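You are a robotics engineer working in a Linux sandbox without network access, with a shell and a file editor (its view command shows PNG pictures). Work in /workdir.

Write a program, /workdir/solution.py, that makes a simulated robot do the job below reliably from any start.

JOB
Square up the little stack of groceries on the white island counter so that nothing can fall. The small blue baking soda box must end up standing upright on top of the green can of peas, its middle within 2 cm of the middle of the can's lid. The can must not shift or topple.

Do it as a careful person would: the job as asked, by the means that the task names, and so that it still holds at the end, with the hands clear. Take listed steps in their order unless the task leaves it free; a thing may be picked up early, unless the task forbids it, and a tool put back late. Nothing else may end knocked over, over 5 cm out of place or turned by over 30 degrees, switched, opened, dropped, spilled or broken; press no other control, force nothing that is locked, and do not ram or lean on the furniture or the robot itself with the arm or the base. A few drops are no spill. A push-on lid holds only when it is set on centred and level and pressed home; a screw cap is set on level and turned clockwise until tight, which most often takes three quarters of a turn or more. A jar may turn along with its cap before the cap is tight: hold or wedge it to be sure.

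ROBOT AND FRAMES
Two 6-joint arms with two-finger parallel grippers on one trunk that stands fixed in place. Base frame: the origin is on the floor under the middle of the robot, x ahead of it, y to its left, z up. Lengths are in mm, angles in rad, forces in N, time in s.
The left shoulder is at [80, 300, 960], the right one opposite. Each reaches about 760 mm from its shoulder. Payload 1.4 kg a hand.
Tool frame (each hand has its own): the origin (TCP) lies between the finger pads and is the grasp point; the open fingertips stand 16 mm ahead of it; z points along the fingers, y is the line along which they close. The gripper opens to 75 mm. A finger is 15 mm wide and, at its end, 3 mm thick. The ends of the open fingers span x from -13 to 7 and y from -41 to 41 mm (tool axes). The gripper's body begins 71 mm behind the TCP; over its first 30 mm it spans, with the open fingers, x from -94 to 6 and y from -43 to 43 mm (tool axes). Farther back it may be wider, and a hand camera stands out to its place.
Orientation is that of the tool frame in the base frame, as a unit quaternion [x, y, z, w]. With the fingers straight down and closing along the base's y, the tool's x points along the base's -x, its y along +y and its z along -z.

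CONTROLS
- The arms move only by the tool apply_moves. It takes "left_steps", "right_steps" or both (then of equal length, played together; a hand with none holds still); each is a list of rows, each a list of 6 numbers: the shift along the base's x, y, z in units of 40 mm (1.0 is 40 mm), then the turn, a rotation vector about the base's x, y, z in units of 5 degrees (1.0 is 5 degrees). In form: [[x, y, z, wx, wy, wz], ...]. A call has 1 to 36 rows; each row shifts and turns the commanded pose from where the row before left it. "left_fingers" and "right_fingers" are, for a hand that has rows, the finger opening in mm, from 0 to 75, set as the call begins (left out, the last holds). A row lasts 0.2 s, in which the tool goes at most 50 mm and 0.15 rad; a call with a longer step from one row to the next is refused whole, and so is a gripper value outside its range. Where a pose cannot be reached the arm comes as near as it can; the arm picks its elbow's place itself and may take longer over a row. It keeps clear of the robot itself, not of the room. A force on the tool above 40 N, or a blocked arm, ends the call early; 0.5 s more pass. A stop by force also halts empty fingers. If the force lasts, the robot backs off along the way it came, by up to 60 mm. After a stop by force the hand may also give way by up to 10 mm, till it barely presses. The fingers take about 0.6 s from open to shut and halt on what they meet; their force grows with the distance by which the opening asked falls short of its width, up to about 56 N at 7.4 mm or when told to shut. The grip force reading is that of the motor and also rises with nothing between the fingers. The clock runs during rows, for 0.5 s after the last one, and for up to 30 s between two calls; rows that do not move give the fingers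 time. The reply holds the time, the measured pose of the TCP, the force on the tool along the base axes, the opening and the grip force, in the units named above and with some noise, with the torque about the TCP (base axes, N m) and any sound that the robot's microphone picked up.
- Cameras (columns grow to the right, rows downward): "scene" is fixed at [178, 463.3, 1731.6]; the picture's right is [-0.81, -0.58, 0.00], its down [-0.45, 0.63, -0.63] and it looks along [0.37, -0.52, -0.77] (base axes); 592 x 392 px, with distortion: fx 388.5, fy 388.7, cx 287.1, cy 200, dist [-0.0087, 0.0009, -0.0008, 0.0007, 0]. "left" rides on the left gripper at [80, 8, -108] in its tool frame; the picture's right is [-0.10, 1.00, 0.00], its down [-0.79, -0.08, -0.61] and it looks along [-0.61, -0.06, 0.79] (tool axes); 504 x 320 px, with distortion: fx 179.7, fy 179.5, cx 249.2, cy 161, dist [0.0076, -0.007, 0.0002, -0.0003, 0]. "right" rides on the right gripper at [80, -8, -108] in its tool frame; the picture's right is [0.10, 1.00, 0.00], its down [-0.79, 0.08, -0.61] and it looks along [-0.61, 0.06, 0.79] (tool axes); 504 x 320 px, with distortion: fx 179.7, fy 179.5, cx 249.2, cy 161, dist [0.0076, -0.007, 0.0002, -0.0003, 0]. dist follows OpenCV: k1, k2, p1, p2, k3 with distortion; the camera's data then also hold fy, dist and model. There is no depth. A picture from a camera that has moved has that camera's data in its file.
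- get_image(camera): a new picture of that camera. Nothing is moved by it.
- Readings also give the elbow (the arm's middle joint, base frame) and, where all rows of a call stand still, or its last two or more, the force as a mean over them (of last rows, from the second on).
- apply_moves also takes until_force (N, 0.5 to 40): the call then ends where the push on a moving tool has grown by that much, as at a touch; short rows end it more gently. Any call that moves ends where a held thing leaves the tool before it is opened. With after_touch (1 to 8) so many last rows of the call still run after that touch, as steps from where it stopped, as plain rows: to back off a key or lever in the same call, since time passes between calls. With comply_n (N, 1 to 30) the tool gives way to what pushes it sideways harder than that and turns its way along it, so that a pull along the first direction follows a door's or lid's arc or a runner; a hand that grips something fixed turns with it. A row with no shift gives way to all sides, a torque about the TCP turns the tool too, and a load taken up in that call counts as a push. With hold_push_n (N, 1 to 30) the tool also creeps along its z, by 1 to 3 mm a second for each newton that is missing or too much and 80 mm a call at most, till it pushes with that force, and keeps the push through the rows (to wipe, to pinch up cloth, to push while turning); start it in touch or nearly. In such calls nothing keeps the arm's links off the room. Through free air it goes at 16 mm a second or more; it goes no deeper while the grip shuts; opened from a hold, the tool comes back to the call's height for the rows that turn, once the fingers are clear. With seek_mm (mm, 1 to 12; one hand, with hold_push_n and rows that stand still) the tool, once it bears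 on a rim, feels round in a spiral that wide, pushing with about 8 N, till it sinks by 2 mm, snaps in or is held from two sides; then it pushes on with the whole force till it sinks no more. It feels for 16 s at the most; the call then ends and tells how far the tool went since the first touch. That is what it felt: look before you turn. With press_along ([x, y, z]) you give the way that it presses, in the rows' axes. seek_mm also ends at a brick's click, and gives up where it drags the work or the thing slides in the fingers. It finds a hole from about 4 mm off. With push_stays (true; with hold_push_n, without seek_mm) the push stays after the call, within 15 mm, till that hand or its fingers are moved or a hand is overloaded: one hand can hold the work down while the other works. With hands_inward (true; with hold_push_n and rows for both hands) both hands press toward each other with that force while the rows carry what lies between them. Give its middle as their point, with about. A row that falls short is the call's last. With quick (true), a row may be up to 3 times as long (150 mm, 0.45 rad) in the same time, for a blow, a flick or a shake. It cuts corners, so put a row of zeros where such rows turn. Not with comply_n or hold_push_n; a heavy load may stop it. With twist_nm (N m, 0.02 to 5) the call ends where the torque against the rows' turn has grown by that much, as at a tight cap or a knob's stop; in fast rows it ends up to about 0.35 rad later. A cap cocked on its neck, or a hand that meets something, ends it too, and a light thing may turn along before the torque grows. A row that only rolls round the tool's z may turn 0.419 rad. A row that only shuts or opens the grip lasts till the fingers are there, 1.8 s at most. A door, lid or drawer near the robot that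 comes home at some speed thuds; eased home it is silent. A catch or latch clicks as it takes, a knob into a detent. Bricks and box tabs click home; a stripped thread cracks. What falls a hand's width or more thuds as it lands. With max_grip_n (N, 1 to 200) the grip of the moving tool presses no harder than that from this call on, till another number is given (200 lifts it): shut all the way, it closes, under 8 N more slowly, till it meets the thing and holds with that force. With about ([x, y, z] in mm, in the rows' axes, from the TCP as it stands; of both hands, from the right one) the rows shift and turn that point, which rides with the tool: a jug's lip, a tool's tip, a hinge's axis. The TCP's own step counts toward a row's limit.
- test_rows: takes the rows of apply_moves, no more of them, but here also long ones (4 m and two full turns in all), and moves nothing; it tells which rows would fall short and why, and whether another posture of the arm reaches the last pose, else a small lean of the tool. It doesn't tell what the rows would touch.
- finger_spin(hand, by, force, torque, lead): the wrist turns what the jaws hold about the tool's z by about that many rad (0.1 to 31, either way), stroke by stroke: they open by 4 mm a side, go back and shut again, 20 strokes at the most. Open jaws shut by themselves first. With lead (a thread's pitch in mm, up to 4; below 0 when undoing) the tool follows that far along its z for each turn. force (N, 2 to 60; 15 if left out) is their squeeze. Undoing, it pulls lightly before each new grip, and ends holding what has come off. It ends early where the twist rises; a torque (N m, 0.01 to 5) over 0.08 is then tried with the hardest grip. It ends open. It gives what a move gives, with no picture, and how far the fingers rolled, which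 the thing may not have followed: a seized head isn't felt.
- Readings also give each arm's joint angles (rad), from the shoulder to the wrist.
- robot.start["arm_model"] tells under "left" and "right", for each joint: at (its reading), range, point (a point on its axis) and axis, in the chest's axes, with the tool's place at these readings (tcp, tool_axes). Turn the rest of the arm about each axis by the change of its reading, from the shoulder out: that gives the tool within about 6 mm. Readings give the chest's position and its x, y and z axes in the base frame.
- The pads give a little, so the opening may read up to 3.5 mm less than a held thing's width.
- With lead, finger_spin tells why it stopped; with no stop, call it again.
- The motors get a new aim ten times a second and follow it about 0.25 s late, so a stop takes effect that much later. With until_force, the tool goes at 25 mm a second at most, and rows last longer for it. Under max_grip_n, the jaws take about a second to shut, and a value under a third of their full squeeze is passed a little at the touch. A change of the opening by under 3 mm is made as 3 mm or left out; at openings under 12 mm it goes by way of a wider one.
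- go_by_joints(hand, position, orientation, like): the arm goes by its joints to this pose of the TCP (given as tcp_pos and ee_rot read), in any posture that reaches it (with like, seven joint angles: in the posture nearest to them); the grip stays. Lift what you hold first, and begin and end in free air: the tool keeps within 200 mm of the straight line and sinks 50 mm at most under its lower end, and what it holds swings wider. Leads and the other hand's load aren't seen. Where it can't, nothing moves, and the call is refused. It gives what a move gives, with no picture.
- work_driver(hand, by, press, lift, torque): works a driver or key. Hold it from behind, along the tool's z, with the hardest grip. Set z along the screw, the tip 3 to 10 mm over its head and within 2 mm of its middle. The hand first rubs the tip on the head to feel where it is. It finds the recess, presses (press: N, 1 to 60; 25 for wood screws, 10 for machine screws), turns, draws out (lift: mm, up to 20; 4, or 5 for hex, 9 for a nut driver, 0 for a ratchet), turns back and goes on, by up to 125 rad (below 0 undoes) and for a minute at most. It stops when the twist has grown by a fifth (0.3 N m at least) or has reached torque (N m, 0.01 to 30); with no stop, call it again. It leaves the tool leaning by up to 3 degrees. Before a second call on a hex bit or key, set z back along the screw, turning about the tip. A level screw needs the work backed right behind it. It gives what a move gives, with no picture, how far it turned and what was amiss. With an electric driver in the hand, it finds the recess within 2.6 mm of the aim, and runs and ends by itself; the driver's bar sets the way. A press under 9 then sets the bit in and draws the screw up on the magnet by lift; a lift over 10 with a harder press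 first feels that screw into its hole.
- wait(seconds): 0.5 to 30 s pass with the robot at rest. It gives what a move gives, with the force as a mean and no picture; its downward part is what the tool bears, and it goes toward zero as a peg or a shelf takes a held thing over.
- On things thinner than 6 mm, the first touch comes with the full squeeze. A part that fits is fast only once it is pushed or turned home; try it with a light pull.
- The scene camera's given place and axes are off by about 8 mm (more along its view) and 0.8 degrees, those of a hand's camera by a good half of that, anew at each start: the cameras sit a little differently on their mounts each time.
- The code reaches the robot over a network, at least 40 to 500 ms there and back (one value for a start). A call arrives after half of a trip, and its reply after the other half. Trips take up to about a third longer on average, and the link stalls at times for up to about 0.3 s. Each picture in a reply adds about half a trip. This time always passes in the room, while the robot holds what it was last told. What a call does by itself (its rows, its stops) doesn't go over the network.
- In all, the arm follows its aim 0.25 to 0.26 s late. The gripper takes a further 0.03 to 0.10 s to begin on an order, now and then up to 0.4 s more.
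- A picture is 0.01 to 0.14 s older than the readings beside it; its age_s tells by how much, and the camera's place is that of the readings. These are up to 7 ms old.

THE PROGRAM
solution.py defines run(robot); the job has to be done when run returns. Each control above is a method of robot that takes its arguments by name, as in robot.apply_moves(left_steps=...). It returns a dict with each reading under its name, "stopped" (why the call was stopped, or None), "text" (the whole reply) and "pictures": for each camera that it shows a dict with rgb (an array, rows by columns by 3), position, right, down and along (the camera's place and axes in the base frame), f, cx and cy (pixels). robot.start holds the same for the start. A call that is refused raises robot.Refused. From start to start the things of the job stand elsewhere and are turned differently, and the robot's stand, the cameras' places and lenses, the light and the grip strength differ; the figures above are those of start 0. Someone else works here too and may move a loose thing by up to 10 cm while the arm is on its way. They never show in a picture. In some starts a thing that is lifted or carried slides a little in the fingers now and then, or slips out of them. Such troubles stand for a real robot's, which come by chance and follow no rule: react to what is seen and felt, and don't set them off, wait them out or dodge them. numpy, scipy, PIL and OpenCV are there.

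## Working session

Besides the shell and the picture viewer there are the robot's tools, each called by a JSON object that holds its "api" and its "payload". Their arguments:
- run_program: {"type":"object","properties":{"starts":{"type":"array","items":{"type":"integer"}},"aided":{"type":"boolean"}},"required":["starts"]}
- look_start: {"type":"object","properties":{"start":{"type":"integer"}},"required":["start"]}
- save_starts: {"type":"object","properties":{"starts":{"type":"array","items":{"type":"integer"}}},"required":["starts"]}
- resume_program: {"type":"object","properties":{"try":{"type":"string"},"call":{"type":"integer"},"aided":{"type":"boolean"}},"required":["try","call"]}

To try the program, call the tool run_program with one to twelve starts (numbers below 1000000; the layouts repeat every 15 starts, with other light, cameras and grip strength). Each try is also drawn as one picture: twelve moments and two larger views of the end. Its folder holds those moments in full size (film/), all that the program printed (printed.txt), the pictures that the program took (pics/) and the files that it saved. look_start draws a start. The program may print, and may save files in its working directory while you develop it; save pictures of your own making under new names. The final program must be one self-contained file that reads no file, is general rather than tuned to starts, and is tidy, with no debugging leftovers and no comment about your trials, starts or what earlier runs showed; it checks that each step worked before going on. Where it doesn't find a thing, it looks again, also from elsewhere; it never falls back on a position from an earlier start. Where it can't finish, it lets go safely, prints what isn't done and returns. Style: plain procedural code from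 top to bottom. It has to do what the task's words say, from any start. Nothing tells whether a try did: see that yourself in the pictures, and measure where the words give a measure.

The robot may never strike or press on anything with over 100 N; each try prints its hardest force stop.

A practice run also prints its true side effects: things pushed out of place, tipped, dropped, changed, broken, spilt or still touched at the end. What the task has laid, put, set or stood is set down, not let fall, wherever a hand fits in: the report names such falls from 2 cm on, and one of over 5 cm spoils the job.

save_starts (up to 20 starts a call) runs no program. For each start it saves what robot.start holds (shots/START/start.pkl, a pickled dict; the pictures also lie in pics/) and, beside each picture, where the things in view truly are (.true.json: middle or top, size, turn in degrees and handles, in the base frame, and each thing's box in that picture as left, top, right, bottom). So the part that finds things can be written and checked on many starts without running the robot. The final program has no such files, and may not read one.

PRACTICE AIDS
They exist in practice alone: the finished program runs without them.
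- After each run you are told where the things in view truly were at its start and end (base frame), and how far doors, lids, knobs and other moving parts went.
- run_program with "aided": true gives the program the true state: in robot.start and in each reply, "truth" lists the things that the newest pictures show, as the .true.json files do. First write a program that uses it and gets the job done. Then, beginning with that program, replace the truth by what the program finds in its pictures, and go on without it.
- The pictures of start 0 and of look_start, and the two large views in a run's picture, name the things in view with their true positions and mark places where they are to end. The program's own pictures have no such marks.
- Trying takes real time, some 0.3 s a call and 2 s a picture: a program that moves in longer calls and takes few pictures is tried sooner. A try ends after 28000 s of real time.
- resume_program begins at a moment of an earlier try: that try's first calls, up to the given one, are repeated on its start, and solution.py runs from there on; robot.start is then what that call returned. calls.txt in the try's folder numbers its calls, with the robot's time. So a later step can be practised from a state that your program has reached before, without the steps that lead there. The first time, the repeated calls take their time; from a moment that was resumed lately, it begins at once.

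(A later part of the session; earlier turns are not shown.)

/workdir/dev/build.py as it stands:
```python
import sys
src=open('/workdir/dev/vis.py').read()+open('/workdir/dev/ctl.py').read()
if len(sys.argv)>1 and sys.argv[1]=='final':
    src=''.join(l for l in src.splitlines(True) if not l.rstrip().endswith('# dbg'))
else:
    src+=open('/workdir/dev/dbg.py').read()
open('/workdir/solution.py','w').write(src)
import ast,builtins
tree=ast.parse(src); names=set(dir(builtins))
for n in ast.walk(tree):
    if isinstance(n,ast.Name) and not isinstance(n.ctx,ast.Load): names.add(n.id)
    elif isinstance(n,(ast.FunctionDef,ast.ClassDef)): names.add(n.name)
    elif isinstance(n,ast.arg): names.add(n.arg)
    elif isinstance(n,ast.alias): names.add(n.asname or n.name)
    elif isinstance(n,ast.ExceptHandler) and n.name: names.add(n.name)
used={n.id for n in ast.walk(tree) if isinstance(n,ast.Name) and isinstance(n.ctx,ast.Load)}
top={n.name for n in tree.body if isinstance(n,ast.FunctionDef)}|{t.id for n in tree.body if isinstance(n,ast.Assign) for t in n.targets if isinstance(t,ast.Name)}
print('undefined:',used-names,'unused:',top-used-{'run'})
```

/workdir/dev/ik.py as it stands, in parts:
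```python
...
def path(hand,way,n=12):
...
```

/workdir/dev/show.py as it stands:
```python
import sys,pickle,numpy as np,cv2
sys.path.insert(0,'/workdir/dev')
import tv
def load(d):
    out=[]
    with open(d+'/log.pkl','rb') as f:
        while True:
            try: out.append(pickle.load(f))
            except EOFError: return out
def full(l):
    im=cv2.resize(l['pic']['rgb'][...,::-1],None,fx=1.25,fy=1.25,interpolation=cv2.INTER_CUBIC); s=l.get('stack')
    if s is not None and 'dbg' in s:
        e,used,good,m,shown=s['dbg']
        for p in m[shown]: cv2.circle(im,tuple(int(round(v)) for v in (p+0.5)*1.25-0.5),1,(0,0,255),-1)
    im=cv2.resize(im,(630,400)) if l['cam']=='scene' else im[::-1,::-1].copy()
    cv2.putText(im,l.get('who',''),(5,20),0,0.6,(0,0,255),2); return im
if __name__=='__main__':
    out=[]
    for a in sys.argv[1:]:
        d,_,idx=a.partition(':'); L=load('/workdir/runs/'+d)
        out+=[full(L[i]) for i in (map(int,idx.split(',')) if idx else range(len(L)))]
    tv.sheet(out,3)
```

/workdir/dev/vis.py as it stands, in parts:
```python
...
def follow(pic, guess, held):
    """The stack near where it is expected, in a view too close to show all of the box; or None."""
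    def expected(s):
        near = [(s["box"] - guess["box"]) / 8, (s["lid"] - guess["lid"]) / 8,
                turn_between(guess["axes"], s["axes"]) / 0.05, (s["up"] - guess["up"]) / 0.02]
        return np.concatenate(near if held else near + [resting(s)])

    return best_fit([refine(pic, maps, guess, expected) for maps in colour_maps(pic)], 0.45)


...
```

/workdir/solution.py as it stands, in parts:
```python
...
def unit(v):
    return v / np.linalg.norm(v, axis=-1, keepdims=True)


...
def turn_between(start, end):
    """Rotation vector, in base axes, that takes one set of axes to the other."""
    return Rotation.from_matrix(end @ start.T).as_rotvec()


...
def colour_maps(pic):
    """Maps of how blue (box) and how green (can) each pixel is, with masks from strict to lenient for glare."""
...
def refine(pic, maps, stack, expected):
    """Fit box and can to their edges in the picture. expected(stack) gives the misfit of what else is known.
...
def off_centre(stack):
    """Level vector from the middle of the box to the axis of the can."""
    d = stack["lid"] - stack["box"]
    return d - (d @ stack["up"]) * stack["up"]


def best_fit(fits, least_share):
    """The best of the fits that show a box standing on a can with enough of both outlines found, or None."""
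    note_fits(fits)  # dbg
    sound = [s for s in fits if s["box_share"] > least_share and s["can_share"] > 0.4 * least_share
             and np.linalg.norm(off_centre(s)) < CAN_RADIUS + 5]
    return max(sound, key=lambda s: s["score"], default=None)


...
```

```bash
cd /workdir; cp dev/final_a.py solution.py; cut -c1-215 runs/018_start215/notes.txt | sed -n 4,60p; echo; cut -c1-215 runs/018_start213/notes.txt | sed -n 9,34p; python dev/show.py 018_start215:2,3,4,5,6,7 018_start213:4,5,7
```

```text
  look lid [ 629.8  -26.2 1035.6] box in tool [-57.6  34.  180.4] rot [ -2.9 -16.6  -0.3] up [-0.9 -0.5] off [-3.5 20.1] gap -0.0 tilt [0. 0.] 0.93 0.92
  grip (0, 54, 0)
square_u/line_up 9.3 [ 522.9  -79.7 1073.6] lag [2.2 0.9 1.9] [-0.1 -0.1 -0.2] S298 Fz 2.4 w 75.0 0.0   [ 642  -59 1078] 12 t0 [633 -39 965] -79 t0
  look lid [ 628.9  -31.6 1035.6] box in tool [-17.9  -4.7 118.6] rot [ 2.  -1.1 -0.6] up [-1.9 -0.4] off [-5.8 21.2] gap -0.0 tilt [0. 0.] 0.93 0.84
  grip (0, 54, 0)
square_u/reach_ro 12.5 [ 552.5  -70.7 1070.3] lag [-0.5 -2.1  4.8] [ 0.4 -0.5 -0.2] S325 Fz -0.6 w 75.0 0.1   [ 642  -59 1078] 12 t0 [633 -39 965] -79 t0
  look lid [ 628.9  -35.7 1034.5] box in tool [-19.8  -6.5  87.9] rot [ 0.6 -0.4 -0.4] up [-1.9 -0.1] off [-6.6 21.2] gap 0.0 tilt [0. 0.] 0.92 0.83
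  grip (0, 54, 0)
square_u/reach_ro 15.5 [ 563.8  -72.4 1073.1] lag [ 2.7 -1.3  3.9] [ 0.1  0.2 -0.5] S333 Fz -0.7 w 75.0 0.2   [ 642  -59 1078] 12 t0 [633 -39 965] -79 t0
square_u/reach_ro 18.6 [ 635.3  -54.6 1077.8] lag [ 5.1 -1.1  3. ] [-0.   0.5 -0.4] S398 Fz -0.5 w 75.0 0.1   [ 642  -59 1078] 12 t0 [633 -39 965] -79 t0
  look lid [ 629.1  -39.3 1032.7] box in tool [-12.6  -4.8   1.7] rot [ 0.7  0.3 -0.4] up [-2.1 -0.2] off [-5.8 21.3] gap -0.1 tilt [0. 0.] 0.66 0.75
reach_ro/settle 20.7 [ 637.3  -59.  1078.1] lag [ 5.4 -1.2  2.1] [-0.   0.5 -0.4] S397 Fz -0.6 w 75.0 0.1   [ 642  -59 1078] 12 t0 [633 -39 965] -79 t0
reach_ro/settle 22.0 [ 637.   -58.9 1077.2] lag [ 4.5 -1.4 -1.4] [-0.   0.5 -0.4] S394 Fz 1.4 w 75.0 0.0   [ 642  -59 1078] 12 t0 [633 -39 965] -79 t0
reach_ro/settle 23.3 [ 633.9  -59.6 1066.4] lag [-6.1 -1.4 -1.5] [ 0.  -0.7 -0.2] S391 Fz 0.1 w 75.0 0.0   [ 642  -59 1078] 12 t0 [633 -39 965] -79 t0
square_u/close_on 24.6 [ 633.6  -59.2 1065.9] lag [-6.6 -0.8 -1.3] [ 0.1 -0.9 -0.1] S391 Fz -0.9 w 60.1 0.0   [ 642  -59 1078] 12 t0 [633 -39 965] -79 t0
close_on/set_fing 27.1 [ 633.6  -59.3 1065.9] lag [-6.6 -0.7 -1.3] [ 0.1 -0.9 -0.1] S391 Fz -0.2 w 49.9 40.8   [ 642  -59 1078] 12 t0 [633 -39 965] -79 t0
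  look lid [ 627.6  -38.2 1033.9] box in tool [-25.6   0.6   3. ] rot [ 0.7 -1.4  0.2] up [-2.3 -0.6] off [-5.8 21.2] gap -0.1 tilt [0. 0.] 0.59 0.72
square_u/centre_b 30.0 [ 633.3  -58.5 1067.2] lag [-40.5  -0.3   3.8] [ 0.1 -6.5  1.3] S397 Fz -5.4 w 49.9 40.9   [ 642  -59 1079] 12 t0 [633 -39 965] -79 t0
  look lid [ 629.8  -37.5 1036.3] box in tool [-26.6  -0.9   1.1] rot [ 1.7 -3.2  0.8] up [-2.2 -1. ] off [-1.8 21.6] gap 0.2 tilt [2.  0.2] 0.61 0.74
square_u/centre_b 33.1 [ 627.3  -41.6 1067.2] lag [-40.6   3.4   4. ] [-0.4 -6.8  1.5] S400 Fz -2.8 w 49.9 40.4   [ 636  -43 1079] 11 t0 [633 -39 965] -78 t0
  look lid [ 634.3  -36.1 1038.1] box in tool [-26.5   0.1   1.7] rot [ 1.  -2.5  0.5] up [-1.9 -1. ] off [4.7 3. ] gap -1.7 tilt [ 1.4 -0.3] 0.58 0.70
square_u/centre_b 35.3 [ 631.4  -36.9 1067. ] lag [-41.    2.8   3.7] [-0.3 -6.8  1.4] S405 Fz -3.9 w 49.9 40.6   [ 641  -38 1079] 11 t0 [633 -39 965] -78 t0
  look lid [ 635.   -36.8 1038.2] box in tool [-27.5  -0.3   1.4] rot [ 1.4 -3.4  0.4] up [-1.6 -1. ] off [ 0.9 -1.1] gap -1.1 tilt [ 2.5 -0.3] 0.59 0.71
square_u/centre_b 38.8 [ 631.9  -37.8 1065.6] lag [-0.3  1.  -0.3] [-0.3 -0.3 -0. ] S399 Fz -0.7 w 49.9 41.1   [ 641  -38 1079] 11 t0 [633 -39 965] -78 t0
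let_go/set_fing 40.3 [ 631.9  -37.8 1065.5] lag [-0.4  1.  -0.3] [-0.5 -0.3 -0. ] S399 Fz -0.7 w 54.9 0.1   [ 640  -38 1078] 11 t0 [633 -39 965] -78 t0
let_go/set_fing 41.8 [ 631.9  -37.5 1065.6] lag [-0.3  0.7 -0.3] [-0.3 -0.3 -0. ] S399 Fz -0.3 w 75.0 0.1   [ 640  -38 1078] 11 t0 [633 -39 965] -78 t0
square_u/let_go 45.1 [ 531.2  -61.8 1067.1] lag [-4.8  0.1 -1.8] [ 0.3 -1.1  0.1] S311 Fz 0.1 w 75.0 0.1   [ 640  -38 1078] 11 t0 [633 -39 965] -78 t0
  look lid [ 627.1  -31.5 1035.5] box in tool [-26.5   4.6 108.6] rot [ 0.5 -1.9  0.2] up [-1.8 -0.4] off [-10.1   0.6] gap 0.0 tilt [-0.  0.] 0.94 0.94
  grip (0, 54, 0)
square_u/reach_ro 48.1 [ 552.1  -51.6 1071.2] lag [0.1 0.7 3. ] [ 0.1 -0.3 -0.2] S333 Fz 0.0 w 75.0 0.0   [ 640  -38 1078] 11 t0 [633 -39 965] -78 t0
  look lid [ 627.9  -34.3 1034.2] box in tool [-18.6  -2.6  86.3] rot [ 0.7 -0.1 -0.3] up [-1.6 -0.2] off [-9.7  1. ] gap 0.0 tilt [0. 0.] 0.94 0.93
  grip (0, 54, 0)
square_u/reach_ro 50.9 [ 562.3  -50.  1070.8] lag [ 0.4 -0.8  2.6] [ 0.2  0.1 -0.2] S341 Fz -1.2 w 75.0 0.1   [ 640  -38 1078] 11 t0 [633 -39 965] -78 t0
square_u/reach_ro 53.9 [ 629.7  -33.1 1076.8] lag [ 4.5 -1.6  4.5] [ 0.   0.4 -0.2] S405 Fz -1.4 w 75.0 0.0   [ 640  -38 1078] 11 t0 [633 -39 965] -78 t0
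  look lid [ 629.7  -39.6 1032.6] box in tool [-13.3  -6.3   5.7] rot [-0.5  0.4  0.2] up [-1.5 -0.5] off [-8.4 -0.1] gap -0.0 tilt [0. 0.] 0.61 0.78
reach_ro/settle 56.0 [ 633.1  -39.1 1077.1] lag [ 4.7 -1.3  2.6] [-0.2  0.5 -0.2] S403 Fz 0.1 w 75.0 0.1   [ 640  -38 1078] 11 t0 [633 -39 965] -78 t0
square_u/close_on 57.7 [ 633.1  -39.2 1076.8] lag [ 4.4 -1.   2.6] [-0.1  0.4 -0.1] S404 Fz -0.2 w 59.8 0.1   [ 640  -38 1078] 11 t0 [633 -39 965] -78 t0
close_on/set_fing 60.2 [ 632.9  -38.9 1076.1] lag [ 3.7 -1.3  2.8] [-0.2  0.2 -0.1] S404 Fz -0.5 w 49.9 41.1   [ 640  -38 1078] 11 t0 [633 -39 965] -78 t0
  look lid [ 629.4  -38.8 1032.9] box in tool [-14.4   0.5   3.1] rot [ 0.7 -0.2  0.1] up [-1.9 -0.4] off [-8.1  0.3] gap -0.1 tilt [0. 0.] 0.61 0.71
square_u/centre_b 63.3 [ 633.   -38.7 1078.3] lag [-39.6   0.4   3.3] [-0.  -6.4  1.8] S407 Fz -3.2 w 49.9 40.9   [ 641  -38 1079] 11 t0 [633 -39 965] -78 t0
  look lid [ 628.4  -38.4 1034.5] box in tool [-15.3   0.    2.3] rot [ 0.7 -1.3  0.4] up [-1.9 -0.1] off [-8.1  1.5] gap 1.4 tilt [1.5 0.6] 0.59 0.71
square_u/centre_b 65.8 [ 629.9  -37.9 1079. ] lag [-38.9   0.6  -1.7] [ 0.1 -5.9  1.6] S400 Fz -2.3 w 49.9 40.8   [ 639  -39 1079] 11 t0 [633 -39 965] -78 t0
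  look lid [ 635.   -36.9 1037.9] box in tool [-15.3   0.5   2.2] rot [ 0.7 -1.4  0.2] up [-1.5 -1. ] off [ 2.1 -1.3] gap -1.0 tilt [ 2.2 -0.3] 0.58 0.75
square_u/centre_b 69.0 [ 630.3  -38.9 1076.7] lag [ 0.6  1.1 -0.2] [-0.   0.3 -0.1] S400 Fz -0.1 w 49.9 41.1   [ 638  -39 1079] 11 t0 [633 -39 966] -78 t0
let_go/set_fing 70.5 [ 630.   -38.7 1075. ] lag [-1.1  0.8  0.1] [ 0.2 -0.1 -0. ] S400 Fz -0.3 w 54.9 0.0   [ 638  -39 1078] 11 t0 [633 -39 965] -78 t0
let_go/set_fing 72.0 [ 630.1  -38.8 1075.1] lag [-1.   0.9  0. ] [ 0.2 -0.  -0. ] S400 Fz 0.3 w 75.0 0.0   [ 638  -39 1078] 11 t0 [633 -39 965] -78 t0
square_u/let_go 75.3 [ 529.6  -60.8 1075.1] lag [-7. -1. -2.] [ 0.3 -0.8  0.1] S313 Fz -0.3 w 75.0 0.0   [ 638  -39 1078] 11 t0 [633 -39 965] -78 t0
  look lid [ 626.9  -31.7 1035.5] box in tool [-16.3   4.4 108.3] rot [-0.1 -0.7  0.1] up [-1.6 -0.3] off [-8.2  1.1] gap 0.0 tilt [-0.  0.] 0.94 0.93
run/withdraw 78.7 [ 461.3 -122.6 1083. ] lag [-2.9  0.  -0.8] [-0.2 -0.1  0.4] S306 Fz -0.2 w 75.0 0.1   [ 638  -39 1078] 11 t0 [633 -39 965] -78 t0
run/withdraw 82.1 [ 395.7 -297.9  974.3] lag [-2.3 -0.8  0. ] [0.2 0.2 0.1] S441 Fz -3.4 w 75.0 0.0   [ 638  -39 1078] 11 t0 [633 -39 965] -78 t0
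run/withdraw 84.0 [ 399.4 -298.1  888.4] lag [ 1.5 -0.6  4.1] [0.1 0.6 0.1] S396 Fz 1.3 w 75.0 0.0   [ 638  -39 1078] 11 t0 [633 -39 965] -78 t0

square_u/reach_ro 10.5 [ 601.9   -5.8 1078.8] lag [0.4 1.7 1.6] [-0.1 -0.3  0.2] S386 Fz -0.3 w 75.0 0.1   [ 677   32 1078] 30 t0 [662  48 965] -60 t0
  look lid [ 664.3   55.2 1044. ] box in tool [-18.3   1.9  83.6] rot [ 0.7 -0.7  0.2] up [-3.  -1.8] off [-2.2 20.8] gap -0.2 tilt [ 0. -0.] 0.93 0.78
  grip (0, 54, 0)
square_u/reach_ro 12.9 [ 608.7   -0.9 1078.3] lag [1.2 1.9 2.1] [ 0.3 -0.2  0.3] S393 Fz -0.5 w 75.0 0.0   [ 677   32 1078] 30 t0 [662  48 965] -60 t0
square_u/reach_ro 15.5 [ 670.5   34.3 1088.8] lag [7.2 0.4 1.4] [0.4 0.5 0.2] S461 Fz -0.8 w 75.0 0.0   [ 677   32 1078] 30 t0 [662  48 965] -60 t0
  look lid [ 656.5   55.2 1039.1] box in tool [-7.8  3.5  0.8] rot [1.5 1.1 0.2] up [-2.5 -1.5] off [-6.  21.3] gap -0.1 tilt [0. 0.] 0.81 0.73
reach_ro/settle 17.2 [ 667.9   36.8 1080.7] lag [-0.8  0.6 -1. ] [-0.  -0.4  0.2] S457 Fz 1.3 w 75.0 0.1   [ 677   32 1078] 30 t0 [662  48 965] -60 t0
square_u/close_on 18.3 [ 667.2   38.  1080.7] lag [-0.8  0.8 -1. ] [-0.  -0.3  0.3] S457 Fz 0.7 w 60.0 0.0   [ 677   32 1078] 30 t0 [662  48 965] -60 t0
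close_on/set_fing 20.7 [ 667.6   37.3 1081.1] lag [-0.4  1.6 -1. ] [-0.3 -0.2  0.2] S457 Fz 1.5 w 49.9 40.5   [ 677   32 1078] 30 t0 [662  48 965] -60 t0
  look lid [ 655.9   54.7 1039.3] box in tool [-15.8   0.    1.5] rot [0.4 0.4 0.2] up [-2.5 -1.6] off [-5.8 20.7] gap -0.1 tilt [0. 0.] 0.71 0.74
square_u/centre_b 23.1 [ 667.7   36.7 1083. ] lag [-44.8   0.5   3.3] [-0.1 -7.   0.3] S462 Fz -4.2 w 49.9 41.0   [ 677   32 1079] 30 t0 [662  48 965] -60 t0
  look lid [ 659.5   55.5 1043.1] box in tool [-15.7  -0.    1.5] rot [0.5 0.7 0.3] up [-2.3 -2. ] off [-1.9 19.7] gap -1.6 tilt [-0.1 -0.5] 0.72 0.76
square_u/centre_b 25.3 [ 659.6   51.3 1083.1] lag [-44.9   3.6   1.8] [-0.7 -7.   0.2] S461 Fz -3.6 w 49.9 40.9   [ 669   46 1079] 29 t0 [662  48 965] -60 t0
  look lid [ 660.1   55.5 1043.9] box in tool [-15.8  -0.    1.2] rot [0.1 0.6 0.4] up [-2.1 -2. ] off [-0.5  2.7] gap -2.4 tilt [ 0.2 -0.4] 0.68 0.77
square_u/centre_b 28.1 [ 659.7   50.6 1081.2] lag [0.1 0.7 0.2] [-0.7  0.  -0.1] S458 Fz 0.5 w 49.9 40.6   [ 669   46 1079] 29 t0 [662  48 965] -60 t0
let_go/set_fing 29.3 [ 659.7   50.6 1081.2] lag [0.1 0.7 0.2] [-0.5  0.  -0.1] S458 Fz 0.1 w 55.0 0.0   [ 669   47 1078] 29 t0 [662  48 965] -60 t0
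let_go/set_fing 30.6 [ 659.7   50.6 1081.2] lag [0.1 0.7 0.2] [-0.5  0.  -0.1] S458 Fz 0.2 w 74.9 0.1   [ 669   47 1078] 29 t0 [662  48 965] -60 t0
square_u/let_go 33.7 [ 565.6    4.2 1078.4] lag [-8.7 -1.9  0.5] [-0.1 -0.8 -0.1] S363 Fz -0.6 w 74.9 0.0   [ 669   47 1078] 29 t0 [662  48 965] -60 t0
  look lid [ 667.8   54.5 1046.8] box in tool [-20.6  -6.7 111.1] rot [ 0.5 -1.3  0.3] up [-3.3 -2.2] off [-0.2  2.7] gap -0.2 tilt [ 0. -0.] 0.91 0.78
run/withdraw 36.4 [ 518.5  -58.6 1084.9] lag [-10.4  -2.2  -1.4] [ 0.  -0.8 -0.5] S368 Fz -2.3 w 74.9 0.2   [ 669   47 1078] 29 t0 [662  48 965] -60 t0
run/withdraw 39.6 [ 394.3 -298.3  976.7] lag [-4.  -3.   2.3] [ 0.2  0.1 -0.1] S441 Fz -2.8 w 74.9 0.1   [ 669   47 1078] 29 t0 [662  48 965] -60 t0
run/withdraw 41.2 [ 399.8 -298.2  888. ] lag [ 1.6 -3.1  3.6] [ 0.2  0.7 -0.1] S396 Fz 1.9 w 74.9 0.1   [ 669   47 1078] 29 t0 [662  48 965] -60 t0
```

View /workdir/dev/m.png

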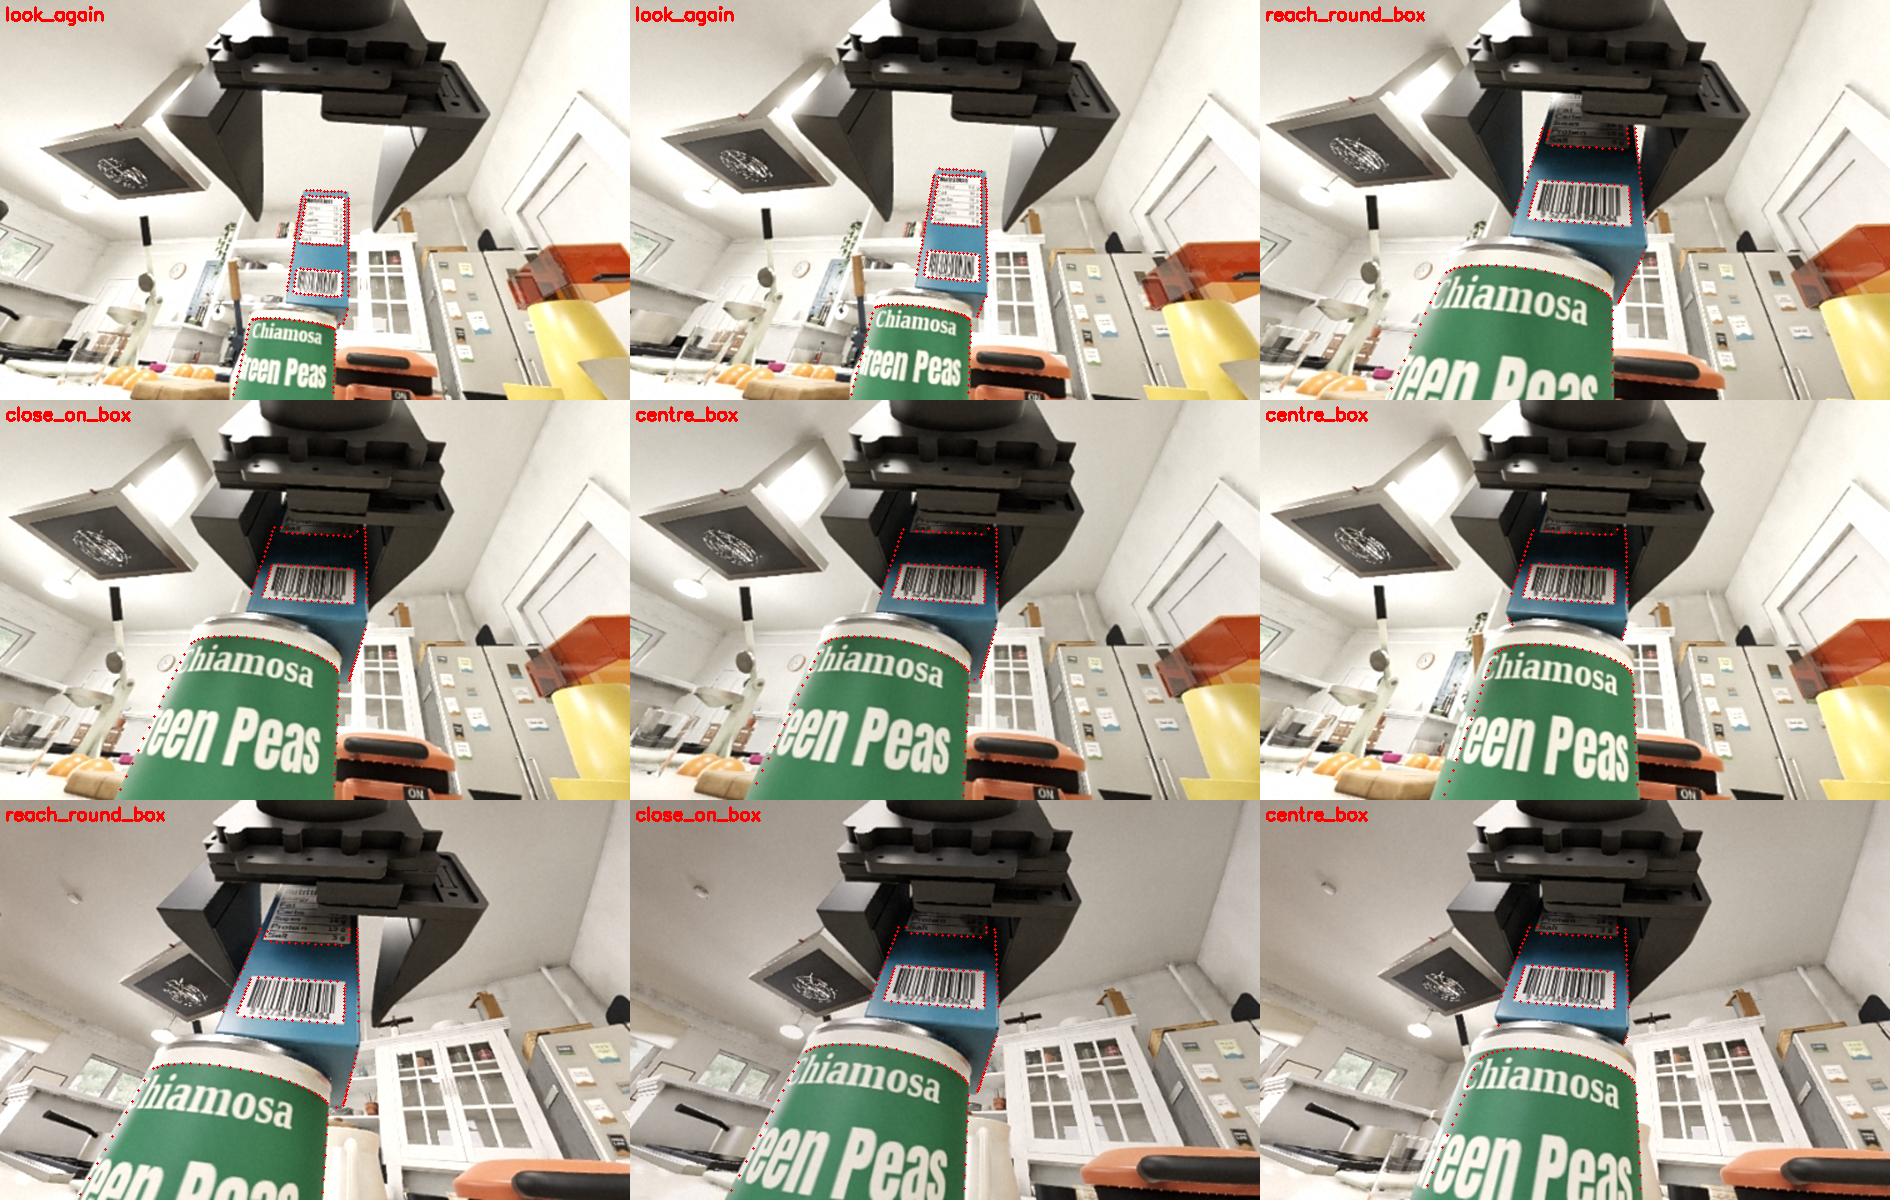

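```bash
cd /workdir; cat > dev/th.py <<'E'
import sys,glob,numpy as np
sys.path.insert(0,'/workdir'); sys.path.insert(0,'/workdir/dev')
import solution as S, show
from multiprocessing import Pool
def true_off(l):
    t={x['name']:x for x in l['truth'] or []}
    if 'food box' not in t or 'food can' not in t: return None
    return (np.array(t['food can']['centre'])-t['food box']['centre'])*[1,1,0]
def err(l,s):
    o=true_off(l)
    if s is None: return (np.nan,np.nan)
    t={x['name']:x for x in l['truth']}
    a=np.radians(t['food box']['yaw']); x=np.array([np.cos(a),np.sin(a),0]); x*=np.sign(x@s['axes'][:,0]); y=np.cross([0,0,1],x)
    return tuple(S.off_centre(s)@s['axes'][:,:2]-[o@x,o@y])
def follow(pic,guess,nearer,gap,sig=8):
    def expected(s):
        near=[(s["box"]-guess["box"])/8,(s["lid"]-guess["lid"])/sig,S.turn_between(guess["axes"],s["axes"])/0.05,(s["up"]-guess["up"])/0.02]
        if gap: near.append([((s['box']-s['lid'])@s['up']-57.5-0.6)/gap])
        return np.concatenate(near)
    back=S.unit(pic['position']-guess['lid'])
    return S.best_fit([S.refine(pic,m,dict(guess,lid=guess['lid']+n*back),expected) for m in S.colour_maps(pic) for n in nearer],0.45)
V={'base':((0,),0),'near':((0,6),0),'near2':((0,5,10),0),'gap1':((0,),1.0),'gap.3':((0,),0.3),'near+gap1':((0,6),1.0),'near+gap.3':((0,6),0.3),'near+gap.1':((0,6),0.1)}
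def job(d):
    L=[l for l in show.load(d) if l['cam']!='scene']; out={v:[] for v in V}
    for v,args in V.items():
        for l in L:
            if l['who']=='close_on_box' and l['stack'] is not None:
                s=l['stack']; b=(s['box']-l['pos'])@l['axes']; A=l['axes'].T@s['axes']
            elif l['who']=='centre_box':
                n=follow(l['pic'],dict(s,box=l['pos']+l['axes']@b,axes=l['axes']@A),*args)
                if n is not None: s=n
                if true_off(l) is not None: out[v].append(err(l,n))
    other=[(l['who'],*err(l,l['stack'])) for l in L if l['who']!='centre_box' and true_off(l) is not None]
    return d,out,other
if __name__=='__main__':
    ds=[d for p in sys.argv[1:] for d in sorted(glob.glob('/workdir/runs/%s_*'%p))]
    with Pool() as p: R=p.map(job,ds)
    for v in V:
        e=np.array([x for _,o,_ in R for x in o[v]])
        print('%-12s'%v,len(e),'nan',np.isnan(e[:,0]).sum(),'mean',np.nanmean(e,0).round(1),'rms',np.sqrt(np.nanmean(e**2,0)).round(1),'max',np.nanmax(abs(e),0).round(1))
    for w in ('line_up','look_again','reach_round_box','close_on_box'):
        e=np.array([x[1:] for _,_,o in R for x in o if x[0]==w])
        print('%-16s'%w,len(e),'mean',np.nanmean(e,0).round(1),'rms',np.sqrt(np.nanmean(e**2,0)).round(1),'max',np.nanmax(abs(e),0).round(1))
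E
nproc; time python dev/th.py 014 015 018
```

```text
2
base         7 nan 0 mean [ 4.9 -1.2] rms [5.8 1.7] max [9.  2.4]
near         7 nan 0 mean [ 4.9 -1.2] rms [5.8 1.7] max [9.  2.4]
near2        7 nan 0 mean [ 4.9 -1.2] rms [5.8 1.7] max [9.  2.4]
gap1         7 nan 0 mean [ 5.1 -1.1] rms [6.3 1.5] max [9.9 2.5]
gap.3        7 nan 0 mean [ 3.6 -0.7] rms [5.4 1.4] max [10.1  2.3]
near+gap1    7 nan 0 mean [ 2.  -0.3] rms [3.5 1. ] max [8.7 2.5]
near+gap.3   7 nan 0 mean [ 1.6 -0.2] rms [2.9 1. ] max [6.7 2.2]
near+gap.1   7 nan 0 mean [ 1.6 -0.2] rms [3. 1.] max [6.7 2.2]
line_up          2 mean [ 2.3 -0.6] rms [2.5 1. ] max [3.4 1.3]
look_again       8 mean [ 0.3 -0.4] rms [3.8 0.8] max [6.7 1.6]
reach_round_box  3 mean [-1.1 -0.2] rms [1.1 0.2] max [1.3 0.4]
close_on_box     3 mean [-1.  -0.3] rms [1.  0.4] max [1.2 0.7]
real	0m16.552s
user	0m16.591s
sys	0m0.193s
```

```bash
cd /workdir; python - <<'E'
s=open('dev/th.py').read()
s=s.replace("; out={v:[] for v in V}\n","""; out={v:[] for v in V}
    for p,l in zip([None]+L,L):
        if l['who']=='look':
            l['who']=('centre_box' if p['w']<60 else 'close_on_box') if l['w']<60 else 'look_again'
            if l['w']>=60 and l['stack'] is not None and ((l['stack']['box']-l['pos'])@l['axes'])[2]<55: l['who']='reach_round_box'
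""")
s=s.replace("V={'base':((0,),0),'near':((0,6),0),'near2':((0,5,10),0),'gap1':((0,),1.0),'gap.3':((0,),0.3),'near+gap1':((0,6),1.0),'near+gap.3':((0,6),0.3),'near+gap.1':((0,6),0.1)}",
"V={'base':((0,),0),'near':((0,6),0),'near+gap1':((0,6),1.0),'near+gap.3':((0,6),0.3),'near2+gap.3':((0,5,10),0.3),'near+gap.3 s2':((0,6),0.3,2),'base s1':((0,),0,1)}")
open('dev/th.py','w').write(s)
E
time python dev/th.py 014 015 018
```

```text
base         56 nan 0 mean [ 0.3 -0.2] rms [2.4 1. ] max [9.  2.4]
near         56 nan 0 mean [ 0.3 -0.2] rms [2.4 0.9] max [9.  2.4]
near+gap1    56 nan 0 mean [-0.1 -0. ] rms [1.7 0.8] max [8.7 2.5]
near+gap.3   56 nan 0 mean [-0.1 -0. ] rms [1.6 0.8] max [6.7 2.2]
near2+gap.3  56 nan 0 mean [-0.1 -0. ] rms [1.6 0.8] max [6.7 2.2]
near+gap.3 s2 56 nan 0 mean [-0.2  0. ] rms [1.1 0.8] max [3.3 1.8]
base s1      56 nan 0 mean [ 0.3 -0.1] rms [1.2 0.8] max [3.3 1.7]
line_up          2 mean [ 2.3 -0.6] rms [2.5 1. ] max [3.4 1.3]
look_again       81 mean [-1.8  0.1] rms [2.7 0.6] max [6.7 1.6]
reach_round_box  22 mean [-1.4  0. ] rms [1.5 0.4] max [2.9 0.8]
close_on_box     21 mean [-1.  0.] rms [1.1 0.4] max [2.2 0.9]
real	1m17.553s
user	2m15.254s
sys	0m0.739s
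```

```bash
cd /workdir; cat > dev/th2.py <<'E'
import sys,glob,numpy as np
sys.path.insert(0,'/workdir'); sys.path.insert(0,'/workdir/dev')
import solution as S, show, th
from multiprocessing import Pool
def job(d):
    L=[l for l in show.load(d) if l['cam']!='scene']; out=[]
    for i,l in enumerate(L):
        if l['who']=='close_on_box' and l['stack'] is not None:
            s=l['stack']; b=(s['box']-l['pos'])@l['axes']; A=l['axes'].T@s['axes']
        elif l['who']=='centre_box':
            n=th.follow(l['pic'],dict(s,box=l['pos']+l['axes']@b,axes=l['axes']@A),(0,),0,1)
            if n is None: out.append('NONE'); continue
            s=n
            if L[i+1]['who']=='look_again':
                f=lambda s:(S.off_centre(s)@s['axes'][:,:2]).round(1)
                out.append('new %s old %s final %s share %.2f %.2f'%(f(n),f(l['stack']),f(L[i+1]['stack']),n['box_share'],n['can_share']))
    return d[-12:],out
if __name__=='__main__':
    ds=[d for p in sys.argv[1:] for d in sorted(glob.glob('/workdir/runs/%s_*'%p))]
    with Pool() as p:
        for d,o in p.map(job,ds): print(d,o[0],[x for x in o if x=='NONE'])
E
python dev/th2.py 013 016
```

```text
Traceback (most recent call last):
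  File "/workdir/dev/th2.py", line 21, in <module>
    for d,o in p.map(job,ds): print(d,o[0],[x for x in o if x=='NONE'])
                                      ~^^^
IndexError: list index out of range
```

```bash
cd /workdir; sed -i "s/elif l\['who'\]=='centre_box':/elif l['who'] in ('centre_box','look_at_held'):/" dev/th2.py; python dev/th2.py 013 016
```

```text
013_start101 new [ 0.5 -1.9] old [ 0.8 -1.9] final [ 2.1 -2.6] share 0.66 0.74 []
013_start102 new [-0.7 -0.1] old [-0.7  0.3] final [-4.4  0.2] share 0.79 0.97 []
013_start103 new [ 0.8 -1.9] old [ 0.4 -1.2] final [-0.8 -0.9] share 0.74 0.93 []
013_start104 new [-0.  -0.2] old [ 0.6 -0.1] final [-1.1 -0.8] share 0.86 0.82 []
013_start105 new [-1.3 -0.6] old [-2.  -0.3] final [-4.1 -0.2] share 0.69 0.95 []
013_start106 new [ 0.1 -0.4] old [-0.1 -0.6] final [0.8 0.6] share 0.81 0.74 []
013_start107 new [-0.6  1. ] old [-1.   0.6] final [-2.1  1.2] share 0.71 0.81 []
013_start108 new [-0.2  1.3] old [-1.1  1.8] final [-3.3  0.7] share 0.61 0.81 []
013_start109 new [-1.2 -1.9] old [-0.8 -1.3] final [-5.6 -2.4] share 0.70 0.91 []
013_start110 new [0.3 1.1] old [1.1 1.8] final [-4.2  1.9] share 0.55 0.85 []
013_start111 new [-1.4 -2.3] old [-1.  -5.1] final [-0.  -1.6] share 0.75 0.74 []
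013_start112 new [-1.9  0.3] old [-0.  -2.8] final [-6.8 -0.2] share 0.75 0.81 []
016_start113 new [-0.8  1.1] old [-0.9  1.1] final [-2.2  1.6] share 0.65 0.94 []
016_start115 new [-2.5  4.5] old [-5.   6.8] final [-5.8  6.2] share 0.79 0.78 []
016_start116 new [ 1.7 -1.2] old [ 0.9 -1.7] final [-1.1 -1.4] share 0.89 0.71 []
016_start118 new [ 1.  -1.4] old [ 0.9 -1.3] final [-0.3 -1.1] share 0.80 0.96 []
016_start121 new [ 1.  -0.5] old [ 0.6 -0.5] final [ 1.  -0.4] share 0.83 0.83 []
016_start130 new [-3.7  6.1] old [-4.4  8.7] final [-6.3  8. ] share 0.78 0.76 []
016_start131 new [0.  0.1] old [ 0.  -0.3] final [-1.6 -0.4] share 0.87 0.72 []
016_start133 new [-2.6  4.2] old [-4.4  5.5] final [-4.3  4.8] share 0.83 0.87 []
016_start146 new [ 2.4 -3.1] old [ 2.1 -3.3] final [ 1.  -4.1] share 0.73 0.68 []
016_start161 new [ 1.1 -1.8] old [ 0.9 -2.2] final [ 2.2 -2.6] share 0.87 0.71 []
016_start176 new [-1.   2.6] old [-1.4  2.4] final [-1.9  1.8] share 0.87 0.70 []
016_start191 new [ 1.5 -1.7] old [ 1.  -2.4] final [ 0.3 -2.3] share 0.78 0.70 []
```

```bash
cd /workdir; sed -i "s/^V=.*/V={'s1.5':((0,),0,1.5),'s2':((0,),0,2),'s2 near':((0,6),0,2),'s2 gap.5':((0,),0.5,2)}/" dev/th.py; python dev/th.py 014 015 018 | head -4; sed -i 's/(0,),0,1)/(0,),0,1.5)/' dev/th2.py; python dev/th2.py 016
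```

```text
s1.5         56 nan 0 mean [-0. -0.] rms [1.1 0.8] max [2.7 1.8]
s2           56 nan 0 mean [-0.1 -0. ] rms [1.2 0.8] max [2.5 2.2]
s2 near      56 nan 0 mean [-0.1  0. ] rms [1.1 0.8] max [2.5 1.8]
s2 gap.5     56 nan 0 mean [-0.3  0.1] rms [1.  0.8] max [2. 2.]
016_start113 new [-0.9  1.1] old [-0.9  1.1] final [-2.2  1.6] share 0.65 0.94 []
016_start115 new [-4.3  6.4] old [-5.   6.8] final [-5.8  6.2] share 0.79 0.97 []
016_start116 new [ 1.3 -1.5] old [ 0.9 -1.7] final [-1.1 -1.4] share 0.89 0.72 []
016_start118 new [ 0.9 -1.4] old [ 0.9 -1.3] final [-0.3 -1.1] share 0.80 0.96 []
016_start121 new [ 0.8 -0.5] old [ 0.6 -0.5] final [ 1.  -0.4] share 0.83 0.82 []
016_start130 new [-4.1  7.9] old [-4.4  8.7] final [-6.3  8. ] share 0.78 0.95 []
016_start131 new [-0.  -0.1] old [ 0.  -0.3] final [-1.6 -0.4] share 0.87 0.72 []
016_start133 new [-3.9  5.3] old [-4.4  5.5] final [-4.3  4.8] share 0.83 0.97 []
016_start146 new [ 2.1 -3. ] old [ 2.1 -3.3] final [ 1.  -4.1] share 0.73 0.69 []
016_start161 new [ 1. -2.] old [ 0.9 -2.2] final [ 2.2 -2.6] share 0.87 0.72 []
016_start176 new [-1.2  2.5] old [-1.4  2.4] final [-1.9  1.8] share 0.86 0.73 []
016_start191 new [ 1.3 -2. ] old [ 1.  -2.4] final [ 0.3 -2.3] share 0.78 0.70 []
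```

```bash
cd /workdir; python - <<'E'
p='dev/vis.py'; s=open(p).read()
a='''    """The stack near where it is expected, in a view too close to show all of the box; or None."""
    def expected(s):
        near = [(s["box"] - guess["box"]) / 8, (s["lid"] - guess["lid"]) / 8,
'''
b='''    """The stack near where it is expected, in a view too close to show all of the box; or None.

    A held box need not lie flat on the lid, so the can is then tied to its known place instead of to the box.
    """
    def expected(s):
        near = [(s["box"] - guess["box"]) / 8, (s["lid"] - guess["lid"]) / (2 if held else 8),
'''
assert s.count(a)==1
open(p,'w').write(s.replace(a,b))
E
python dev/build.py final; cp solution.py dev/final_b.py; diff dev/final_a.py solution.py; python -c "print([(k,k%15) for k in range(307,319)])"
```

```text
undefined: set() unused: set()
394c394,397
<     """The stack near where it is expected, in a view too close to show all of the box; or None."""
---
>     """The stack near where it is expected, in a view too close to show all of the box; or None.
> 
>     A held box need not lie flat on the lid, so the can is then tied to its known place instead of to the box.
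>     """
396c399
<         near = [(s["box"] - guess["box"]) / 8, (s["lid"] - guess["lid"]) / 8,
---
>         near = [(s["box"] - guess["box"]) / 8, (s["lid"] - guess["lid"]) / (2 if held else 8),
[(307, 7), (308, 8), (309, 9), (310, 10), (311, 11), (312, 12), (313, 13), (314, 14), (315, 0), (316, 1), (317, 2), (318, 3)]
```

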